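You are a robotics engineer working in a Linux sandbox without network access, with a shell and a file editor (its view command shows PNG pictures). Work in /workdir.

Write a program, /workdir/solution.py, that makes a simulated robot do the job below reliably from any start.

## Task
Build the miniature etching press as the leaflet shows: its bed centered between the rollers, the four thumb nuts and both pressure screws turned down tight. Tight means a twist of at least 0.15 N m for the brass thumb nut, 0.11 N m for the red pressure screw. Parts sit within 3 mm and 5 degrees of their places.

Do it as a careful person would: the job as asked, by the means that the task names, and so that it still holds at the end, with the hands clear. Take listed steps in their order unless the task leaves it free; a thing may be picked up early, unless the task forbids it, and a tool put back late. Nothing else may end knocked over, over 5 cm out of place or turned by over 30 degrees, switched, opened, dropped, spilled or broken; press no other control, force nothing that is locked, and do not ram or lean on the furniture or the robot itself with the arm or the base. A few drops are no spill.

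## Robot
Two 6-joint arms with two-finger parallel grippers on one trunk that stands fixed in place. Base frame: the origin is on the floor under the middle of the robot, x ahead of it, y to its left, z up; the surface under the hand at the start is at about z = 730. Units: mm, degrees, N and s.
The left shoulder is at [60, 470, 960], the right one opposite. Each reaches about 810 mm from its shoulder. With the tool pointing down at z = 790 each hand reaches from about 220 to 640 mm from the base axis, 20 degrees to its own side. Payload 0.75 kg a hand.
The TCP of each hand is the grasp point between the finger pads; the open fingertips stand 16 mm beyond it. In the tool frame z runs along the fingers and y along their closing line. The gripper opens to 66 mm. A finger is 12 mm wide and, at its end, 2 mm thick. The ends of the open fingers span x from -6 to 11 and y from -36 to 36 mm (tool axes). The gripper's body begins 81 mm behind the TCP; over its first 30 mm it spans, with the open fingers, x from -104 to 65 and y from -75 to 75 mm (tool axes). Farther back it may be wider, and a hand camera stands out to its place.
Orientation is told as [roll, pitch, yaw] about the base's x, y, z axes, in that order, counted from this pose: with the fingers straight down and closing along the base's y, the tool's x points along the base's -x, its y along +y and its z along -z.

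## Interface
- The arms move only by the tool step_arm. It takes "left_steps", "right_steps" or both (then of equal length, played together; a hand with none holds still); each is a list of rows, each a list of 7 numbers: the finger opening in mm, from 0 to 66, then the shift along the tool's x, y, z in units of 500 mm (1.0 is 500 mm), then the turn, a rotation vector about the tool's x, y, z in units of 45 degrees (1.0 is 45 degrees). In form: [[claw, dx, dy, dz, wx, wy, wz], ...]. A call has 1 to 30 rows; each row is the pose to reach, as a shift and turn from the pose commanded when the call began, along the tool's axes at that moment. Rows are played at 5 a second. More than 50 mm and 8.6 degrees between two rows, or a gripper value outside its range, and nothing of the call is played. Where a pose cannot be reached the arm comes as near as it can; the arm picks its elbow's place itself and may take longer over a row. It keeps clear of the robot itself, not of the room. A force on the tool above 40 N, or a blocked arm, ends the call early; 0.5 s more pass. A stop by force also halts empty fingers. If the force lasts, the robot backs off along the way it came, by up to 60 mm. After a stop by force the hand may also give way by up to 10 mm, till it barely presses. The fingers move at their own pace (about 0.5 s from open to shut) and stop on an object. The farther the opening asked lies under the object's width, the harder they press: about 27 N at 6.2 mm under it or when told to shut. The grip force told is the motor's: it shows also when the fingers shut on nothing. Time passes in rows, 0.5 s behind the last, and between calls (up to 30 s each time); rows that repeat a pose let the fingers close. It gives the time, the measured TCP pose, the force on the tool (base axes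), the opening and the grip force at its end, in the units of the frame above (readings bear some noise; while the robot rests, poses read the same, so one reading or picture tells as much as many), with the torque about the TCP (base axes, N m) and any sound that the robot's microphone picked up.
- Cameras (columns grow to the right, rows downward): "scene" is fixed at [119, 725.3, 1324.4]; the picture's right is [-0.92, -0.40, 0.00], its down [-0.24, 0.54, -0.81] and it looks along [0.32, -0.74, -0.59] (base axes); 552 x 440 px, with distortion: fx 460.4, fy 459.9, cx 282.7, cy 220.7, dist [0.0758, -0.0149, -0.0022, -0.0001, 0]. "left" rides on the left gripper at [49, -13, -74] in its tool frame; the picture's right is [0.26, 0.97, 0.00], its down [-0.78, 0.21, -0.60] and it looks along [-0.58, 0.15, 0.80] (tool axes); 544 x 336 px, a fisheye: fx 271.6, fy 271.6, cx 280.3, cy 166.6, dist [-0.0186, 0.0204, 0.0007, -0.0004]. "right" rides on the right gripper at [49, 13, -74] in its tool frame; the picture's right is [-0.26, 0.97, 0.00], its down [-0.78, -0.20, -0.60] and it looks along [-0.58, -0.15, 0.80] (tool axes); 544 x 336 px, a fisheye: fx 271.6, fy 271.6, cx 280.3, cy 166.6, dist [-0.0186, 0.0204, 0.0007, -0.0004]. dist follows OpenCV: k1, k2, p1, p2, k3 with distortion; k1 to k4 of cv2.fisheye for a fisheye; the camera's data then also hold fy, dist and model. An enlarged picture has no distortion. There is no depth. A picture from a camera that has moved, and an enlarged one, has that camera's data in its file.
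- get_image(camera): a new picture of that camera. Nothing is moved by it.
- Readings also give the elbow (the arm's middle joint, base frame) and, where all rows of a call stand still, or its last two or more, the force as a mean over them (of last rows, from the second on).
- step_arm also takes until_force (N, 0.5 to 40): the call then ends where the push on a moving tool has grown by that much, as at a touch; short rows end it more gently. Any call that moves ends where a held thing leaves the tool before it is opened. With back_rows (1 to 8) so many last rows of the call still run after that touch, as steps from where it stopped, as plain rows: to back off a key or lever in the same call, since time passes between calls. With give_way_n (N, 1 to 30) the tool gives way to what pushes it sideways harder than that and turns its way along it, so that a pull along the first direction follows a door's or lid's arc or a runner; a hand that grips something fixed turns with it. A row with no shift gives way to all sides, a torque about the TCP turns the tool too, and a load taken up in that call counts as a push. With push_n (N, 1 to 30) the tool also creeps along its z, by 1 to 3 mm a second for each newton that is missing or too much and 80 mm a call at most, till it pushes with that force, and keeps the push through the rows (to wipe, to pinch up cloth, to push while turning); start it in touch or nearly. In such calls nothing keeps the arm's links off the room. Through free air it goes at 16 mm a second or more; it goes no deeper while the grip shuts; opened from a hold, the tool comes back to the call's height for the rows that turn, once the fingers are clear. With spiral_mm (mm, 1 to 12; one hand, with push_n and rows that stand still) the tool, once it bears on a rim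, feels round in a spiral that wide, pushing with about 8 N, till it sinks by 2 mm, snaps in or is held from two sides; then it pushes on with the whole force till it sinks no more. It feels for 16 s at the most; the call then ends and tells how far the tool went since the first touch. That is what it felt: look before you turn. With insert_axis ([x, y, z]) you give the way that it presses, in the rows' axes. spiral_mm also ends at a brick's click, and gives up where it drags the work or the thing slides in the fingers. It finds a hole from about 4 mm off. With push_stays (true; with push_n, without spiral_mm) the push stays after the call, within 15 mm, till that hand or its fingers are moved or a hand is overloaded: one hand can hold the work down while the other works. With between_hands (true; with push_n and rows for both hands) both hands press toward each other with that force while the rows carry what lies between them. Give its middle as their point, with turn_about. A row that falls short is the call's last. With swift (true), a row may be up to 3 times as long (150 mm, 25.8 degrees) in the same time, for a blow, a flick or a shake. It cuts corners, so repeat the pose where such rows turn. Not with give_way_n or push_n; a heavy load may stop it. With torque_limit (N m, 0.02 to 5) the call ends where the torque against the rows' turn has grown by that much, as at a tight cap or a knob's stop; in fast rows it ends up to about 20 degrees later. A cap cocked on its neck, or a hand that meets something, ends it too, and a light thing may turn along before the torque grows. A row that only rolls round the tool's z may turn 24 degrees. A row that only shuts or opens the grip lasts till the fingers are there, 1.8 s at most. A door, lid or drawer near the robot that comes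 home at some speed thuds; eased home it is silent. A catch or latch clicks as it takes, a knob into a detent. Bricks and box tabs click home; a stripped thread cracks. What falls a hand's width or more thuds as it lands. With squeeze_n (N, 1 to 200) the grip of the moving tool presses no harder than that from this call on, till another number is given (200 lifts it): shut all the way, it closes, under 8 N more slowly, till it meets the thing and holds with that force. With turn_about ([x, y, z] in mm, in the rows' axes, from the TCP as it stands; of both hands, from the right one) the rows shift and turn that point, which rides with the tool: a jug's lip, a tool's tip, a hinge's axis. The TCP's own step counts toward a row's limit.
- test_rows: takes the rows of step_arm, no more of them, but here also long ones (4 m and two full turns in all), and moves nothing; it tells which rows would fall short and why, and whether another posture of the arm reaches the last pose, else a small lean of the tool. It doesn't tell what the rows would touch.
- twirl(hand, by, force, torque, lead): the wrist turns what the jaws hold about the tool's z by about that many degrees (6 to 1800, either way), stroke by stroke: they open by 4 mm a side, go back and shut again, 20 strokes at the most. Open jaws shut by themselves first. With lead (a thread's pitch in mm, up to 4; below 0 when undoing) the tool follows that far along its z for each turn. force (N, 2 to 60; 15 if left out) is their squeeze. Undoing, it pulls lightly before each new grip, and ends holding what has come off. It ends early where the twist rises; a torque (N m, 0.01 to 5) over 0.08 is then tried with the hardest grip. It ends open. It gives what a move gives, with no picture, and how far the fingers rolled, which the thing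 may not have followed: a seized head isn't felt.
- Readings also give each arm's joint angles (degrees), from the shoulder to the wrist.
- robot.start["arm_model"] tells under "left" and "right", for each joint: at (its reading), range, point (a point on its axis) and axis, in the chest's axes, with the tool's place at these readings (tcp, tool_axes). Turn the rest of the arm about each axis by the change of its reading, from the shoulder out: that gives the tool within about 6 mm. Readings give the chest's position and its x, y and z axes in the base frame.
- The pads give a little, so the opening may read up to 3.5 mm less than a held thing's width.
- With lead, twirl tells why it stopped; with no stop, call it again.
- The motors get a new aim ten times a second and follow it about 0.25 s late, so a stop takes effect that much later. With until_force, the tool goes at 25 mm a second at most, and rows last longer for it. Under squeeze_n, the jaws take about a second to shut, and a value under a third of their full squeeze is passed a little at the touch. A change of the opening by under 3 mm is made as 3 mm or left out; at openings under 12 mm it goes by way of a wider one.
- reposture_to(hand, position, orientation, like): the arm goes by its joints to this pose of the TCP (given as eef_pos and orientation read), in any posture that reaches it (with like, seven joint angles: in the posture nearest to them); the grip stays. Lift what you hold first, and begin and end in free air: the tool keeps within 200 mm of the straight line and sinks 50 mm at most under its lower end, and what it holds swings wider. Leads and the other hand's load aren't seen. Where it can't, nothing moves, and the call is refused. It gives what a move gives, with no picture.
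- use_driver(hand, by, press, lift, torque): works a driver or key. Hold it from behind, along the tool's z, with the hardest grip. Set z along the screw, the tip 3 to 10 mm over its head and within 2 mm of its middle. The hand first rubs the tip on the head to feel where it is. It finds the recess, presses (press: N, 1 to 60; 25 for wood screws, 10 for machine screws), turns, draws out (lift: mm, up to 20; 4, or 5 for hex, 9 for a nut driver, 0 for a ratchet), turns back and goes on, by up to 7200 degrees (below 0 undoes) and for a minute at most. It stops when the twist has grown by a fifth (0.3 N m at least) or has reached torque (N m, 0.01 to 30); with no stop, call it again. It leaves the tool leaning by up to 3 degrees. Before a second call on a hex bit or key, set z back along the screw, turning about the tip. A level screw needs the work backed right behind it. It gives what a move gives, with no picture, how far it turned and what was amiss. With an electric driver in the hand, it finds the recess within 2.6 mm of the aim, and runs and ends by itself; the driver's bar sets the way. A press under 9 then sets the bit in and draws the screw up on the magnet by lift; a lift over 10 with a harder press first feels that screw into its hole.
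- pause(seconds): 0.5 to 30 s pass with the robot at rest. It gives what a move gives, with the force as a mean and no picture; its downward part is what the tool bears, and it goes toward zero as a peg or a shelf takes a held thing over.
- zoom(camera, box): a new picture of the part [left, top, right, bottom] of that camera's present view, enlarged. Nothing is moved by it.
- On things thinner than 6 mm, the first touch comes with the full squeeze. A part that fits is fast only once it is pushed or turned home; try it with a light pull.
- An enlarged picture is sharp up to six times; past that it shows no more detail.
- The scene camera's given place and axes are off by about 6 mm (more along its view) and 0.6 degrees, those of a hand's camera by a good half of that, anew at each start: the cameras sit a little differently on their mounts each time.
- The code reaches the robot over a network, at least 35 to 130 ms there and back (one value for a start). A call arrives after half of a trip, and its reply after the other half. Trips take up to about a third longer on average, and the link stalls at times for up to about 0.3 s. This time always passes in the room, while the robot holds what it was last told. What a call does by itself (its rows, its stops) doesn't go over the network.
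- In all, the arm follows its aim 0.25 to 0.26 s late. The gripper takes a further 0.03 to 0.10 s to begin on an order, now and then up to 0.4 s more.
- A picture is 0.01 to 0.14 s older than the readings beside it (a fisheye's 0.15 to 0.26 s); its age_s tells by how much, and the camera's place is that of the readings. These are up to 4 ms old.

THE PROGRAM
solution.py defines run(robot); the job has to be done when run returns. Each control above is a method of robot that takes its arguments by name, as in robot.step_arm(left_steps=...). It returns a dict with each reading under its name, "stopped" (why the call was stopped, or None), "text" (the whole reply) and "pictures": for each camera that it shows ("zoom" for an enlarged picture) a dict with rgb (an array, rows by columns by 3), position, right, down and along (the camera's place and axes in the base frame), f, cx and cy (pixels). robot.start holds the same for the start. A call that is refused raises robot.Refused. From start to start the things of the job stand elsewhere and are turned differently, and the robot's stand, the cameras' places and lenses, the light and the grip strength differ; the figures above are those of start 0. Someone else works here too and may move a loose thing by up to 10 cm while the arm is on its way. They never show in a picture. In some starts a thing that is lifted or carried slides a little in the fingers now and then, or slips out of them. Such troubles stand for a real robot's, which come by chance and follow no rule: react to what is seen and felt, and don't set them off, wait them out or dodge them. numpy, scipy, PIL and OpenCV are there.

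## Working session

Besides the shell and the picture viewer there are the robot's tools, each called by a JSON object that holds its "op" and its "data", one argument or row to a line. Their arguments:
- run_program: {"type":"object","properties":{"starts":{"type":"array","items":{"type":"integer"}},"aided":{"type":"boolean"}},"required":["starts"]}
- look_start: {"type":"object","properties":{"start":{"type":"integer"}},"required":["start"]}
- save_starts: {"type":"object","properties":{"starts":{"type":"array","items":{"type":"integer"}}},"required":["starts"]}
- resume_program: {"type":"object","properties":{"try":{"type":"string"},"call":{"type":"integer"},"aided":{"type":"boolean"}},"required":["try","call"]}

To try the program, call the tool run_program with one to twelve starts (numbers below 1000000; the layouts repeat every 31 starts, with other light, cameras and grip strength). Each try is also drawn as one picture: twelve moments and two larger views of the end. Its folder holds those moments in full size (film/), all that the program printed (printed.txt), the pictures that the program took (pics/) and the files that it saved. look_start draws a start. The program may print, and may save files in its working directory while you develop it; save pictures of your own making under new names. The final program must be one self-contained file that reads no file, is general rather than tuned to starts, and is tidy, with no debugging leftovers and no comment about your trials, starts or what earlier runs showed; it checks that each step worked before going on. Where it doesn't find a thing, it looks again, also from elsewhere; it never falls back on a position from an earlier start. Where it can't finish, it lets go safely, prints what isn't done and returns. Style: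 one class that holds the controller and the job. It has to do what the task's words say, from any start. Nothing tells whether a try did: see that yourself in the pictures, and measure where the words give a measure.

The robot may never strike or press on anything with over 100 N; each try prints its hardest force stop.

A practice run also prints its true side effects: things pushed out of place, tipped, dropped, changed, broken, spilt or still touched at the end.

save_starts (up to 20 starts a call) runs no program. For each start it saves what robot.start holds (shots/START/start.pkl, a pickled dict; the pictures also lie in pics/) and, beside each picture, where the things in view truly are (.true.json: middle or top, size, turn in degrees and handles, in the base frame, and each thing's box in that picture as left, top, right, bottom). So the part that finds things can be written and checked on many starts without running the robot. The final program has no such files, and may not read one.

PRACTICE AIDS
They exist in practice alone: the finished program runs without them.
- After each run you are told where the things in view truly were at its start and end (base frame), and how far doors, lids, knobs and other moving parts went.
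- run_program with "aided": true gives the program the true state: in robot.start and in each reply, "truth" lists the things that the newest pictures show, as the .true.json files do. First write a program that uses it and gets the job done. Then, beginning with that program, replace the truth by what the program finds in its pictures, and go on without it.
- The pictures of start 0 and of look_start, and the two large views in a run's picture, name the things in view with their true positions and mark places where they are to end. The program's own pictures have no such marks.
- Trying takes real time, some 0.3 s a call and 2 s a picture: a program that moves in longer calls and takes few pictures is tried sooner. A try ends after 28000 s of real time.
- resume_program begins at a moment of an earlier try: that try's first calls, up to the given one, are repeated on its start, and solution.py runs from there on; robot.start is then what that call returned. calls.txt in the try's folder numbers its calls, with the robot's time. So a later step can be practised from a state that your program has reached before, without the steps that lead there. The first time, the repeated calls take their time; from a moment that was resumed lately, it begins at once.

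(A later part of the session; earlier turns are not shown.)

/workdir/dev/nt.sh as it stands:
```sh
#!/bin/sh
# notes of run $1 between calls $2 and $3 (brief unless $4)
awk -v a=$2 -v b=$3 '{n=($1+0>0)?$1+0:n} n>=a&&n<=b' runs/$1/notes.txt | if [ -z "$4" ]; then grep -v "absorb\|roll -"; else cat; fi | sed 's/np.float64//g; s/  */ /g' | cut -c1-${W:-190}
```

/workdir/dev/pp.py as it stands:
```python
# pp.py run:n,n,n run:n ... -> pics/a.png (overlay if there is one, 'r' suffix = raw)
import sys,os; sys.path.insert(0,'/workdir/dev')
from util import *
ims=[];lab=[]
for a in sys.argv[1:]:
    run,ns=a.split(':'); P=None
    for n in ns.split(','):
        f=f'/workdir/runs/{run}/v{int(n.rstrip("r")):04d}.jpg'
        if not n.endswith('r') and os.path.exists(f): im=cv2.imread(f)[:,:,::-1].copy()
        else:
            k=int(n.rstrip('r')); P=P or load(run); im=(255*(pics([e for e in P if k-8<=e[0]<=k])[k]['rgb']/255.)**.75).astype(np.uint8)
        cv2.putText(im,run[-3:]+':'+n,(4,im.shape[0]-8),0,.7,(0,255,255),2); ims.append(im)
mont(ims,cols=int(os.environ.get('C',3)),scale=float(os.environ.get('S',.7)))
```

View /workdir/pics/a.png

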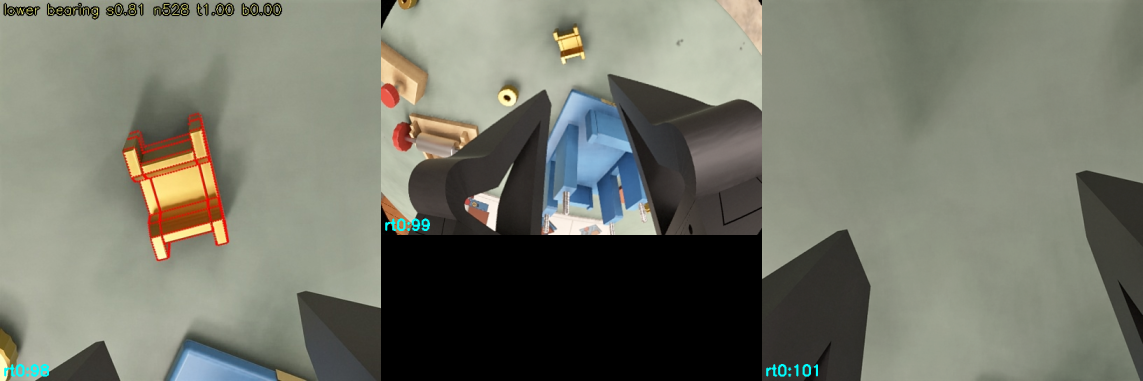

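```bash
cd /workdir; dev/nt.sh 037_start16 88 94; echo; dev/nt.sh 037_start16 561 570; echo; dev/nt.sh 037_start1 312 324; echo; dev/nt.sh 037_start5 330 337; echo; dev/nt.sh 037_start9 467 475
```

```text
88 ==== MARK survey t 81.7
88 -- take right thumb nut [315.66 -41.61 737. ] cost 0.0 tilt 0 t 81.7
91 see thumb nut s0.81 n211 t1.00 b0.00 [-0.3 -1.93 0.06 -0.18 0.38 0.04]
93 hop err [-1.27 1.08 -0.65] [ 0.03 -0.24 -0.21] droop [ 0.2 0.48 0.49 -0.03 0.19 -0. ]
94 NOT SEEN thumb nut s0.00 n425 t0.00 b1.00 [ 3.48 -1.21 0.97 -0. 0.01 0. ]
94 !!!! FAILED RuntimeError('the thumb nut is not where it was') t 89.0 ['place_frame', 'bring_frame', 'relay', 'take', 'take', 'close_in']

561 see bridge s0.77 n313 t0.81 b0.00 [-0.01 -0.02 0.21 -0.19 0. 0.18]
561 see bridge s0.77 n313 t0.81 b0.00 [-0. -0.03 0.25 -0.28 -0.02 0.18]
561 see_seated True bridge [ 0. -41.97 87.45] tilt 0.3
seated bridge 0.25130198405287935 0.33815142830032285 [-0. -0.03 0.25 -0.28 -0.02 0.18]
561 ==== MARK lay bridge t 716.5
561 -- take left bridge [480.46 388.42 735. ] cost 0.0 tilt 0 t 716.5
567 see bridge s0.90 n233 t0.87 b0.00 [-1.38 1.65 2.92 0.15 -0.62 0.62]
569 hop err [-1.19 1.26 -4.43] [-0.11 0.08 -0.16] droop [-0.08 0.93 0.63 -0.17 -0.1 0.21]
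570 NOT SEEN bridge s0.52 n325 t0.70 b0.00 [-0.14 -0.63 -0.29 -0.82 0.61 1.54]
570 !!!! FAILED RuntimeError('the bridge is not where it was') t 727.5 ['lay', 'fetch', 'take', 'take', 'close_in']

312 hop err [1.01 2.19 0.7 ] [-0.83 -0.18 0.04] droop [-0.23 0.22 0.69 0.24 -0.31 -0.49]
314 sink 10.9 short 2.7 moved [ 0.48 -1.2 -8.17] F [-4.9, 1.0, 14.8]
316 rise 40 [ 1.06 0.27 40.89]
317 see bed s0.99 n200 t1.00 b0.00 [ 2.74 1.14 1.16 1.12 0.32 -0.28]
317 put at [460. 420. 734.]
317 -- take left bed [459.35 423.36 734. ] cost 0.6 tilt 10 t 392.0
321 see bed s1.00 n63 t1.00 b0.00 [ 2.86 2.11 0.88 0.24 -0.09 0.25]
323 hop err [ 1.55 0.3 -0.34] [-0.27 -0.6 0.22] droop [-0.18 0.4 0.51 0.16 -0.16 -0.48]
324 NOT SEEN bed s0.06 n129 t0.46 b0.50 [-0.21 0.17 0.01 0. 0. -0.68]
324 !!!! FAILED RuntimeError('the bed is not where it was') t 401.0 ['lay', 'fetch', 'take', 'take', 'close_in']

330 see lower bearing s0.80 n362 t0.88 b0.00 [-0.13 -0.58 0.01 -0.42 -0.11 0.17]
330 see lower bearing s0.85 n349 t0.93 b0.00 [ 0.59 -0.57 0.29 -0.44 0.25 0.15]
330 see_seated True lower bearing [-0.59 42.57 27.19] tilt 0.5
seated lower bearing 0.8713280271684026 0.5294105002314919 [ 0.59 -0.57 0.29 -0.44 0.25 0.15]
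330 ==== MARK lay lower bearing t 433.7
330 -- take right handwheel roller [ 501.56 -128.63 755. ] cost 0.0 tilt 0 t 433.7
337 NOT SEEN roller rest s0.53 n256 t0.73 b0.09 [ 9.72 0.56 0.11 -0.7 -0.13 -0.03]
337 !!!! FAILED RuntimeError('the handwheel roller is not where it was') t 443.2 ['lay', 'fetch', 'take', 'take', 'close_in']

467 see bed s0.93 n200 t1.00 b0.00 [ 0.2 -0.15 -0.18 -0.02 -0.4 -0.18]
467 see bed s0.93 n200 t1.00 b0.00 [ 0.2 -0.15 -0.19 -0.02 -0.4 -0.19]
467 see_seated True bed [ 0.2 -0.15 47.01] tilt 0.4
seated bed 0.3115386963246141 0.442394181077658 [ 0.2 -0.15 -0.19 -0.02 -0.4 -0.19]
467 ==== MARK lay bed t 585.7
467 -- take right plain roller [ 644.36 -201.99 755. ] cost 1.4 tilt 22 t 585.7
473 see roller rest s0.50 n254 t0.93 b0.05 [-0.61 -1. 0.26 -1.24 -0.35 0.49]
474 NOT SEEN plain roller s0.47 n156 t0.52 b0.04 [ 0.13 0.37 -0.04 -0.12 0. 0.02]
474 !!!! FAILED RuntimeError('the plain roller is not where it was') t 594.1 ['lay', 'fetch', 'take', 'take', 'close_in']
```

```bash
cd /workdir; grep "roller" runs/037_start4/notes.txt | head -24 | cut -c1-170; python3 dev/pp.py 037_start16:567,570 037_start5:337 037_start9:473,474 037_start1:324
```

```text
44 id roller re s0.24 n414 b0.31 i0.96 t0.56 w0.65 [386.3  227.47 730.  ]
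67 id roller re s0.52 n190 b0.01 i0.95 t0.78 w0.97 [ 451.54 -131.5   730.  ]
67 absorb left roller rest score 0.52 chi 0.6 inn [-0.13 -0.74  3.73  0.09 -0.74 -0.03] [ 0.38  0.48 -0.97  0.11  0.33 -1.57] 
78 NOT SEEN roller rest s0.44 n587 t0.71 b0.05 [-2.75 -0.62  1.25 -0.01  0.02  1.75]
85 NOT SEEN roller rest s0.43 n440 t0.56 b0.05 [ 4.35 -1.38  3.15 -0.09 -0.1   1.21]
93 NOT SEEN roller rest s0.43 n586 t0.54 b0.15 [-3.04  6.16 -1.8   0.33  0.35  1.73]
99 NOT SEEN roller rest s0.51 n632 t0.74 b0.05 [-2.63 -0.5  -3.2  -0.06 -0.18  1.94]
117 NOT SEEN roller rest s0.44 n435 t0.72 b0.04 [-3.05  2.66 -1.34  0.4  -0.77  1.42]
121 NOT SEEN roller rest s0.48 n661 t0.59 b0.08 [ 4.23  3.68 -0.68  0.14  0.54  1.87]
125 NOT SEEN roller rest s0.45 n211 t0.73 b0.11 [ 5.56 -2.72  1.98  1.21 -0.57  0.62]
153 NOT SEEN roller rest s0.53 n640 t0.74 b0.04 [-2.65 -1.45  0.88 -1.02 -0.23  2.  ]
157 see roller rest s0.61 n153 t0.96 b0.03 [-1.34  1.44 -1.46  0.45 -0.26  2.16]
157 absorb right roller rest score 0.61 chi 0.1 inn [-0.07  0.64 -1.46  0.44 -0.27  0.06] [ 2.05  0.66 -0.79 -4.78  0.21  2.99] 
158 NOT SEEN handwheel roller s0.45 n25 t0.00 b0.00 [-0.29 -0.03  0.    0.    0.    0.03]
158 NOT SEEN handwheel roller s0.30 n69 t0.00 b0.28 [ 0.13  0.14  0.02 -0.03 -0.   -0.02]
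158 NOT SEEN handwheel roller s0.30 n56 t0.00 b0.00 [ 0.87  0.19  0.05  0.02 -0.   -0.1 ]
158 NOT SEEN handwheel roller s0.17 n99 t0.00 b0.30 [ 0.16 -0.37 -0.08  0.02 -0.    0.02]
166 NOT SEEN roller rest s0.49 n649 t0.61 b0.18 [-3.22  4.78 -5.59 -0.24  1.   -0.63]
172 see roller rest s0.58 n281 t0.93 b0.00 [-0.21  0.39 -0.8   0.75  1.33 -1.08]
172 absorb left roller rest score 0.58 chi 0.7 inn [-1.4   1.49 -0.8   0.73  1.34  0.14] [ 0.38  0.35 -1.13 -0.08  0.22 -1.68] 
173 NOT SEEN handwheel roller s0.20 n106 t0.00 b0.19 [-0.22  0.23  0.02 -0.05  0.    0.01]
173 NOT SEEN handwheel roller s0.21 n162 t0.06 b0.30 [-0.16  0.15  0.02  0.01  0.   -0.02]
173 NOT SEEN handwheel roller s0.22 n40 t0.00 b0.22 [-0.01 -0.06 -0.01  0.   -0.   -0.  ]
203 see roller rest s0.54 n439 t0.79 b0.03 [-0.86  0.91 -1.8   0.86 -0.65  1.15]
```

View /workdir/pics/a.png

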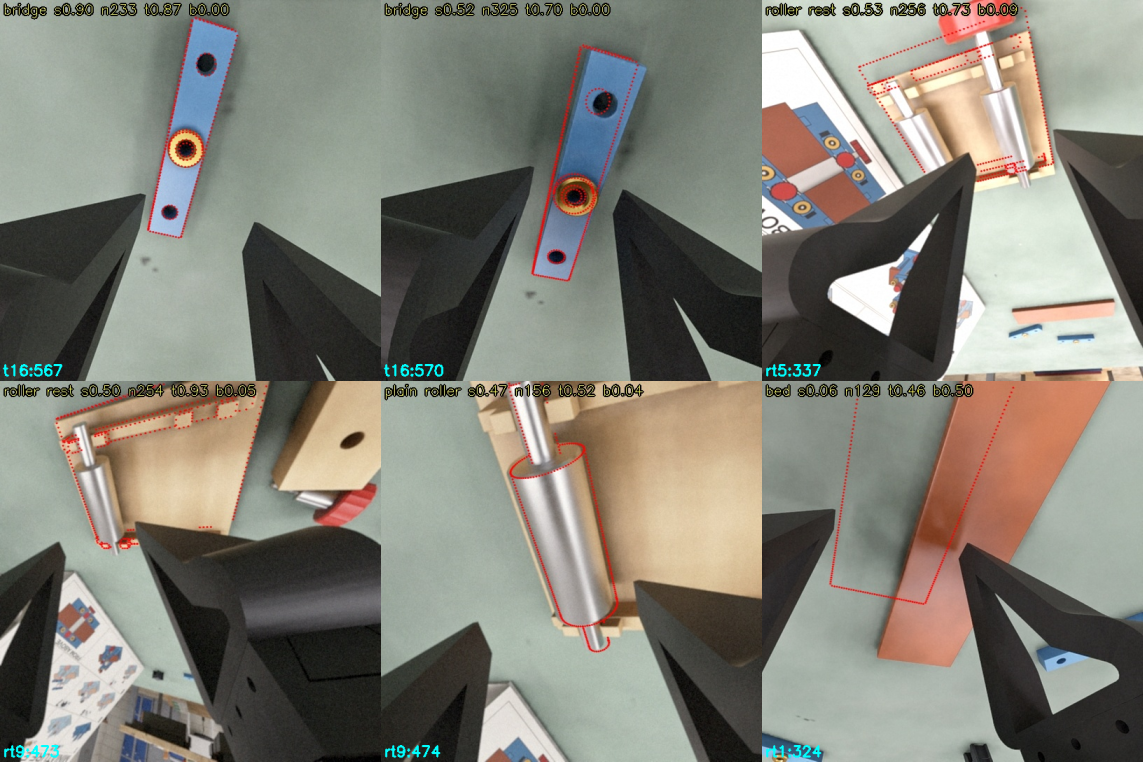

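```bash
cd /workdir; C=3 S=.8 python3 dev/pp.py 037_start4:67,78,99,153,157,203
```

```text
(no output)
```

View /workdir/pics/a.png

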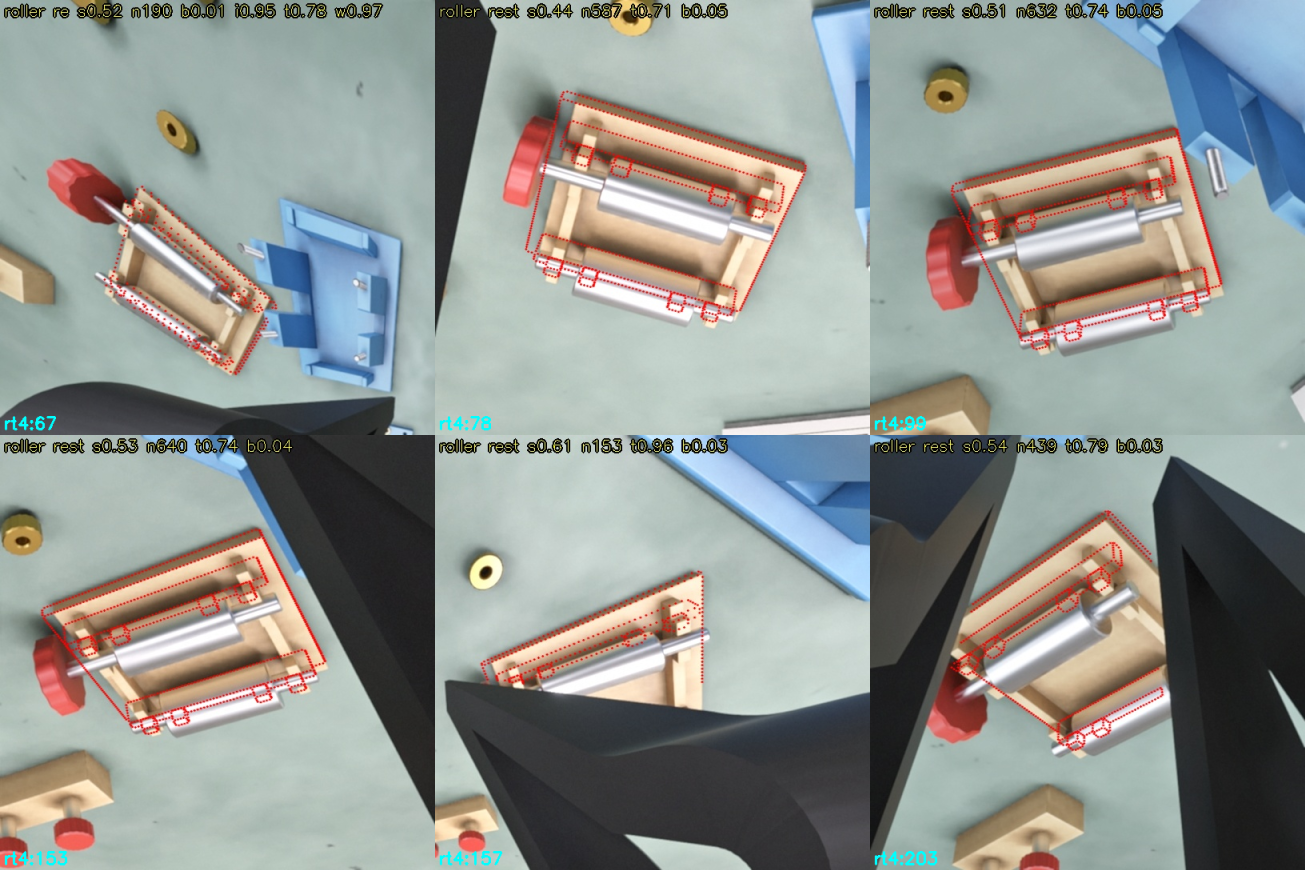

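```bash
cd /workdir; dev/nt.sh 037_start1 405 426 | grep -v "see frame"; echo; dev/nt.sh 037_start16 385 406 | grep -v "see frame"
```

```text
407 sink 3.5 short 1.0 moved [ 0.43 0.7 -2.51] F [0.8, 1.8, 4.8]
408 sink 1.0 short 0.4 moved [ 0.11 0.29 -0.51] F [0.3, -0.6, 5.9]
408 inserted [-0.05 0.95 0.45 -0.07 -0. -0.22]
410 rise 40 [ 0.46 0.18 39.45]
412 NOT SEEN plain roller s0.44 n161 t0.39 b0.06 [ 0.5 -0.59 0.14 -0.08 -0. -0.24]
412 see plain roller s0.87 n159 t0.47 b0.00 [ 2.7 -0.58 0.44 -0.34 -0. -0.13]
412 see_seated True plain roller [-2.7 0.58 64.64] tilt 0.3
seated plain roller 2.795131405340151 0.35924482958314574 [ 2.7 -0.58 0.44 -0.34 0. -0.13]
417 NOT SEEN plain roller s0.33 n124 t0.35 b0.00 [ 0.12 -0.21 0.05 -0.23 -0. 0.07]
417 see plain roller s0.85 n121 t0.42 b0.00 [ 2.94 -1.11 0.71 0.11 -0. -0.07]
417 see_seated True plain roller [-2.93 1.11 64.91] tilt 0.1
seated plain roller 3.2167993045761683 0.12884982613286072 [ 2.94 -1.11 0.71 0.11 -0. -0.07]
421 NOT SEEN plain roller s0.51 n152 t0.35 b0.00 [ 0.47 -0.63 0.12 0.42 -0. -0.04]
421 see plain roller s0.88 n150 t0.51 b0.00 [ 2.41 -0.65 -0.99 0.17 -0. -0.13]
421 see_seated True plain roller [-2.41 0.65 63.21] tilt 0.2
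seated plain roller 2.6902999844543305 0.2126201577736919 [ 2.41 -0.65 -0.99 0.17 -0. -0.13]
425 NOT SEEN plain roller s0.23 n107 t0.26 b0.01 [ 0.12 -0.55 -0.05 0.07 0. -0.02]
425 see plain roller s0.89 n108 t0.42 b0.01 [ 2.96 -1.43 0.87 -0.03 -0. 0.03]
425 see_seated True plain roller [-2.96 1.43 65.08] tilt 0.1
seated plain roller 3.403784798556641 0.03848834965562401 [ 2.96 -1.43 0.87 -0.03 0. 0.03]
426 see plain roller s0.84 n108 t0.43 b0.00 [-0.01 0.02 0. 0.13 -0. -0.06]
426 see plain roller s0.84 n108 t0.45 b0.00 [-0.37 0.18 -1.1 0.77 0. -0.21]
426 see_seated True plain roller [-2.59 1.25 63.98] tilt 0.7
426 !!!! FAILED RuntimeError("the plain roller isn't down in its place") t 528.2 ['lay']

385 held plain rol s0.82 n142 change [ 0.03 0.17 0.15 -0.64 0. -0.02] pos [ 3. -0.09 13.6 ] w 25.3
388 sink 4.2 short 0.3 moved [ 0.09 -0.15 -3.91] F [2.2, 4.9, 3.4]
388 sink 0.3 short 0.3 moved [0. 0. 0.] F [2.2, 4.9, 3.4]
388 inserted [ 0.5 -0.31 0.29 0.73 -0. -0.23]
390 rise 40 [ 0.64 0.88 41.81]
392 NOT SEEN plain roller s0.38 n163 t0.39 b0.06 [-0.09 -0.37 -0.07 -0.3 -0. -0.04]
392 see plain roller s0.88 n163 t0.38 b0.00 [ 2.44 -0.41 0.6 1.01 -0. -0.38]
392 see_seated True plain roller [-2.44 0.41 64.8 ] tilt 1.0
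seated plain roller 2.5457779633757274 1.0816813215756425 [ 2.44 -0.41 0.6 1.01 -0. -0.38]
397 NOT SEEN plain roller s0.30 n127 t0.31 b0.00 [ 0.1 -0.2 0.06 -0.11 -0. 0.19]
397 see plain roller s0.84 n118 t0.41 b0.00 [ 2.85 -0.05 1.48 0.66 -0.01 -0.46]
397 see_seated True plain roller [-2.85 0.05 65.68] tilt 0.7
seated plain roller 3.216746772081032 0.8063816849962614 [ 2.85 -0.05 1.48 0.66 0. -0.46]
401 NOT SEEN plain roller s0.43 n154 t0.34 b0.01 [-0.04 -0.08 -0.1 0.18 -0. 0.03]
401 see plain roller s0.87 n149 t0.52 b0.00 [ 2.32 -0.05 -0.68 0.17 0. -0.36]
401 see_seated True plain roller [-2.32 0.05 63.52] tilt 0.2
seated plain roller 2.4217737078709827 0.4005659808059002 [ 2.32 -0.05 -0.68 0.17 0. -0.36]
405 NOT SEEN plain roller s0.34 n110 t0.29 b0.00 [ 0.06 -0.59 0.06 0.15 0. -0.06]
405 see plain roller s0.89 n111 t0.48 b0.00 [ 2.64 -0.68 0.32 0.07 -0. -0.06]
405 see_seated True plain roller [-2.64 0.68 64.52] tilt 0.1
seated plain roller 2.7480223876961563 0.0975730795016576 [ 2.64 -0.68 0.32 0.07 0. -0.06]
406 see plain roller s0.89 n111 t0.47 b0.00 [ 0.03 -0.01 0.03 0.07 -0. -0.1 ]
406 see plain roller s0.90 n111 t0.47 b0.00 [ 0.06 -0.01 0.13 0.25 0.25 -0.2 ]
406 see_seated True plain roller [-2.7 0.69 64.65] tilt 0.4
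406 !!!! FAILED RuntimeError("the plain roller isn't down in its place") t 510.4 ['lay']
```

```bash
cd /workdir; dev/nt.sh 037_start5 490 643 | grep -v "see frame\|^[0-9]* see \|held\|rise\|NOT SEEN" | cut -c1-120 | head -90; grep -h "^seated plain" runs/037*/notes.txt
```

```text
492 sink 0.6 short 0.6 moved [0.66 1.23 0.02] F [-0.3, 1.5, 7.2]
492 inserted [ 0.74 2.13 0.62 -0.24 -0.03 -0.49]
496 see_seated True plain roller [ 1.21 0.34 63.72] tilt 0.2
seated plain roller 1.3455048121964635 0.6333588576359461 [ 1.21 0.34 -0.49 0. 0. -0.63]
496 ==== MARK lay plain roller t 646.2
496 -- take left upper bearing [311.34 189.64 741. ] cost 1.1 tilt 0 t 646.2
504 hop err [1.04 1.07 0.35] [-0.24 -0.24 0.17] droop [-0.26 0.29 0.61 0.09 0.16 -0.5 ]
506 hop err [ 1.12 -0.57 1.19] [-0.1 -0.04 -0.25] droop [-0.29 0.24 0.49 0.06 0.26 -0.36]
508 sink 11.1 short -1.5 moved [ -0.54 0.1 -12.59] F [-2.0, 3.3, 2.4]
511 -- insert left upper bearing [ 0. -42. 67.6] t 667.0
517 hop err [ 4.4 -0.91 -0.63] [ 0.5 -0.24 -0.14] droop [-0.33 0.87 -0.31 -0.05 0.28 -0.18]
520 hop err [-0.15 1.23 -0.87] [0.08 0.01 0.13] droop [-0.36 0.6 0.3 -0.03 -0.1 -0.28]
521 hop err [-0.24 -0.19 0.53] [-0.12 0.02 0.04] droop [-0.34 0.69 0.08 -0.04 0.1 -0.28]
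525 sink 7.2 short 2.6 moved [ 0.1 -0.68 -4.61] F [5.5, -8.0, 11.5]
527 hop err [-0.43 -0.26 -0.17] [ 0.1 0.14 -0.31] droop [-0.34 0.67 0.13 0.04 0.04 -0.14]
529 sink 6.8 short 2.6 moved [-0. -0.29 -4.2 ] F [5.4, -8.3, 11.8]
531 hop err [-0.73 0.15 -0.67] [-0. 0.04 0.09] droop [-0.32 0.6 0.33 0.06 -0.08 -0.16]
532 sink 6.3 short 0.3 moved [-0. 0.42 -6. ] F [-0.5, 1.8, 2.0]
534 sink 14.9 short 0.0 moved [ 0.5 -0.36 -14.91] F [1.1, -1.7, 2.6]
534 inserted [-0.14 0.18 7.01 -0.06 -0.27 -0.06]
538 see_seated True upper bearing [ 0.09 -42.13 67.17] tilt 0.6
seated upper bearing 0.45649547397959045 0.5806303394559473 [-0.09 0.13 -0.43 -0.55 0.2 0. ]
538 ==== MARK lay upper bearing t 704.9
538 -- take left upper bearing [263.76 264.15 741. ] cost 0.5 tilt 10 t 704.9
544 hop err [1.74 0.08 0.41] [ 0.02 -0.49 0.08] droop [-0.31 0.33 0.4 0.09 0.19 -0.45]
546 hop err [0.21 0.64 0.55] [-0.02 -0.12 -0.39] droop [-0.37 0.21 0.5 0.08 0.13 -0.27]
548 sink 11.3 short 0.2 moved [ -0.06 -0.09 -11.07] F [-2.1, 3.7, 2.7]
551 -- insert left upper bearing [ 0. 42. 67.6] t 723.2
557 hop err [ 4.64 -0.19 0.49] [ 0.52 -0.67 -0.63] droop [-0.28 0.44 0.22 -0.36 -0.01 0.48]
560 hop err [-0.08 0.09 -0.06] [0.11 0.14 0.03] droop [-0.31 0.42 0.27 -0.26 -0.05 0.4 ]
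562 sink 7.0 short -1.0 moved [-0.09 -0.3 -7.98] F [1.3, 0.0, 2.3]
563 sink 13.6 short 11.3 moved [ 0.7 -0.39 -2.3 ] F [1.1, 2.7, 18.6]
565 hop err [-0.07 -0.72 -0.06] [ 0.13 0.14 -0.07] droop [-0.32 0.47 0.2 -0.17 -0.05 0.4 ]
569 sink 6.9 short 4.3 moved [-0.2 -0.49 -2.6 ] F [-0.3, 1.4, 11.2]
571 hop err [-1.17 0.72 0.16] [-0.17 -0.05 0.17] droop [-0.27 0.38 0.35 -0.23 -0.05 0.38]
572 hop err [ 0.64 -0.89 -0.53] [-0.07 -0.05 0.17] droop [-0.26 0.52 0.13 -0.27 0.04 0.33]
574 sink 6.5 short 4.2 moved [-0.3 0.01 -2.3 ] F [3.2, -3.3, 13.2]
576 hop err [ 0.14 0.02 -0.44] [-0.02 -0.16 -0.12] droop [-0.24 0.52 0.17 -0.34 -0.03 0.43]
579 sink 6.7 short 0.4 moved [-0.39 -0.29 -6.28] F [0.8, -0.8, 2.3]
580 sink 15.0 short 9.7 moved [ 0.41 -0.19 -5.39] F [2.0, 0.2, 13.8]
582 hop err [0.69 0.77 0.67] [-0.06 0.02 -0.05] droop [-0.29 0.49 0.15 -0.36 0.05 0.41]
583 sink 7.7 short -0.4 moved [-0.79 -0.5 -8.07] F [1.9, -1.4, 1.9]
584 sink 14.2 short 9.7 moved [ 0.41 -0.69 -4.5 ] F [1.1, 1.5, 14.6]
586 hop err [-2.29 -2.03 0.38] [0.05 0.22 0.44] droop [-0.16 0.55 0.03 -0.24 0.13 0.29]
587 hop err [ 1.09 0.56 -0.03] [ 0.06 0.11 -0.15] droop [-0.25 0.56 0.01 -0.18 0.15 0.25]
590 sink 6.8 short 0.1 moved [-0.79 -0.09 -6.78] F [0.1, -1.4, 2.6]
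591 sink 14.7 short 9.5 moved [ 0.21 -0.49 -5.19] F [-0.4, 3.5, 13.6]
593 hop err [0.14 0.54 0.42] [-0.23 -0.13 -0.04] droop [-0.24 0.56 -0.03 -0.3 0.26 0.33]
594 sink 7.4 short -0.2 moved [-0.09 -0.1 -7.58] F [1.1, -1.5, 2.6]
595 sink 14.4 short 9.7 moved [ 0.11 -0.59 -4.69] F [2.4, 0.0, 16.0]
597 hop err [ 1.05 -0.36 0.32] [ 0.08 -0.14 -0.04] droop [-0.26 0.58 -0.12 -0.35 0.25 0.35]
598 hop err [-0.96 0.55 0.42] [ 0.08 -0.04 -0.04] droop [-0.23 0.43 0.11 -0.34 0.13 0.38]
601 hop err [-1.1 0.03 -0.9 ] [-0.04 0.18 -0.2 ] droop [-0.2 0.45 0.18 -0.26 0.1 0.47]
602 hop err [ 0.4 0.73 -0.3 ] [-0.1 0.09 0.1 ] droop [-0.25 0.47 0.18 -0.25 0.15 0.37]
603 sink 6.7 short 0.0 moved [ 0.11 -0.7 -6.68] F [1.2, -0.8, 2.5]
604 sink 14.6 short 9.1 moved [ 0.1 -0.2 -5.48] F [1.5, 0.5, 15.1]
606 hop err [ 0.6 0.03 -1.01] [ 0.15 -0.13 -0.19] droop [-0.27 0.47 0.27 -0.27 -0.03 0.43]
610 sink 6.4 short 4.4 moved [-0.19 -0.7 -2. ] F [5.0, -2.8, 12.4]
612 hop err [-0.66 -0.29 0.39] [-0.05 -0.11 0.21] droop [-0.21 0.44 0.29 -0.33 -0.03 0.41]
613 sink 7.4 short 0.2 moved [ 0.11 -0.09 -7.18] F [0.9, -1.6, 2.2]
614 sink 14.8 short 9.6 moved [ 0.5 -0.3 -5.19] F [3.3, -0.2, 15.4]
616 hop err [-2.07 0.2 0.3 ] [-0.04 0.29 0.21] droop [-0.16 0.36 0.42 -0.2 -0. 0.3 ]
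617 hop err [1.43 0.2 1.19] [ 0.02 -0.22 -0.18] droop [-0.2 0.33 0.34 -0.3 0.05 0.4 ]
620 hop err [ 0.32 -1.11 -0.75] [0.1 0.12 0.15] droop [-0.21 0.46 0.18 -0.22 0.06 0.3 ]
621 hop err [-0.09 -0.01 0.35] [0.12 0.12 0.05] droop [-0.24 0.43 0.22 -0.14 0.04 0.22]
621 !!!! FAILED RuntimeError("the upper bearing doesn't go in") t 843.3 ['lay', 'insert', 'insert']
623 -- insert left upper bearing [ 0. 42. 67.6] t 847.1
628 hop err [ 4.48 -1.22 -0.48] [ 0.6 -0.37 -0.52] droop [-0.32 0.74 -0.09 -0.04 0.1 0.24]
631 hop err [0.03 0.71 1.48] [-0.03 -0.17 0.03] droop [-0.31 0.6 0. -0.12 0.11 0.27]
632 sink 8.5 short -0.2 moved [-0.19 -0.2 -8.67] F [1.2, -1.5, 1.6]
633 sink 14.4 short 9.6 moved [ 0.4 -0.49 -4.8 ] F [0.7, 1.0, 12.2]
635 hop err [-0.16 0.71 0.98] [-0.1 -0.06 -0.07] droop [-0.31 0.51 0.06 -0.18 0.17 0.33]
638 sink 7.8 short -0.5 moved [ 0.11 -0.2 -8.28] F [1.6, -1.4, 1.7]
639 sink 14.1 short -0.7 moved [ -0.39 -0.19 -14.86] F [0.0, 0.3, 2.8]
639 inserted [-0.55 0.37 6.26 0.59 0.12 0.19]
643 see_seated True upper bearing [-0.26 42.16 68.67] tilt 0.8
seated upper bearing 1.1136506900839729 0.9999258153763281 [-0.26 0.16 1.07 -0.24 0.81 0.54]
643 ==== MARK lay upper bearing t 870.9
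643 -- take left bridge [572. 342.93 735. ] cost 1.0 tilt 10 t 870.9
seated plain roller 2.795131405340151 0.35924482958314574 [ 2.7  -0.58  0.44 -0.34  0.   -0.13]
seated plain roller 3.2167993045761683 0.12884982613286072 [ 2.94 -1.11  0.71  0.11 -0.   -0.07]
seated plain roller 2.6902999844543305 0.2126201577736919 [ 2.41 -0.65 -0.99  0.17 -0.   -0.13]
seated plain roller 3.403784798556641 0.03848834965562401 [ 2.96 -1.43  0.87 -0.03  0.    0.03]
seated plain roller 1.4261974079444186 0.8479563162963488 [ 0.21 -1.03 -0.96 -0.4   0.   -0.75]
seated plain roller 2.5457779633757274 1.0816813215756425 [ 2.44 -0.41  0.6   1.01 -0.   -0.38]
seated plain roller 3.216746772081032 0.8063816849962614 [ 2.85 -0.05  1.48  0.66  0.   -0.46]
seated plain roller 2.4217737078709827 0.4005659808059002 [ 2.32 -0.05 -0.68  0.17  0.   -0.36]
seated plain roller 2.7480223876961563 0.0975730795016576 [ 2.64 -0.68  0.32  0.07  0.   -0.06]
seated plain roller 1.0659565445732297 1.0254431054645436 [ 0.43 -0.97 -0.01  0.96  0.   -0.35]
seated plain roller 1.3455048121964635 0.6333588576359461 [ 1.21  0.34 -0.49  0.    0.   -0.63]
```

```bash
cd /workdir; ls; wc -l src/*
```

```text
__pycache__
build.sh
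dev
mont.py
pics
runs
shots
show.sh
solution.py
src
start0
  126 src/a_geo.py
  279 src/b_shape.py
  190 src/c_vis.py
  166 src/d_core.py
  344 src/e_look.py
  386 src/f_plan.py
  166 src/g_job.py
 1657 total
```

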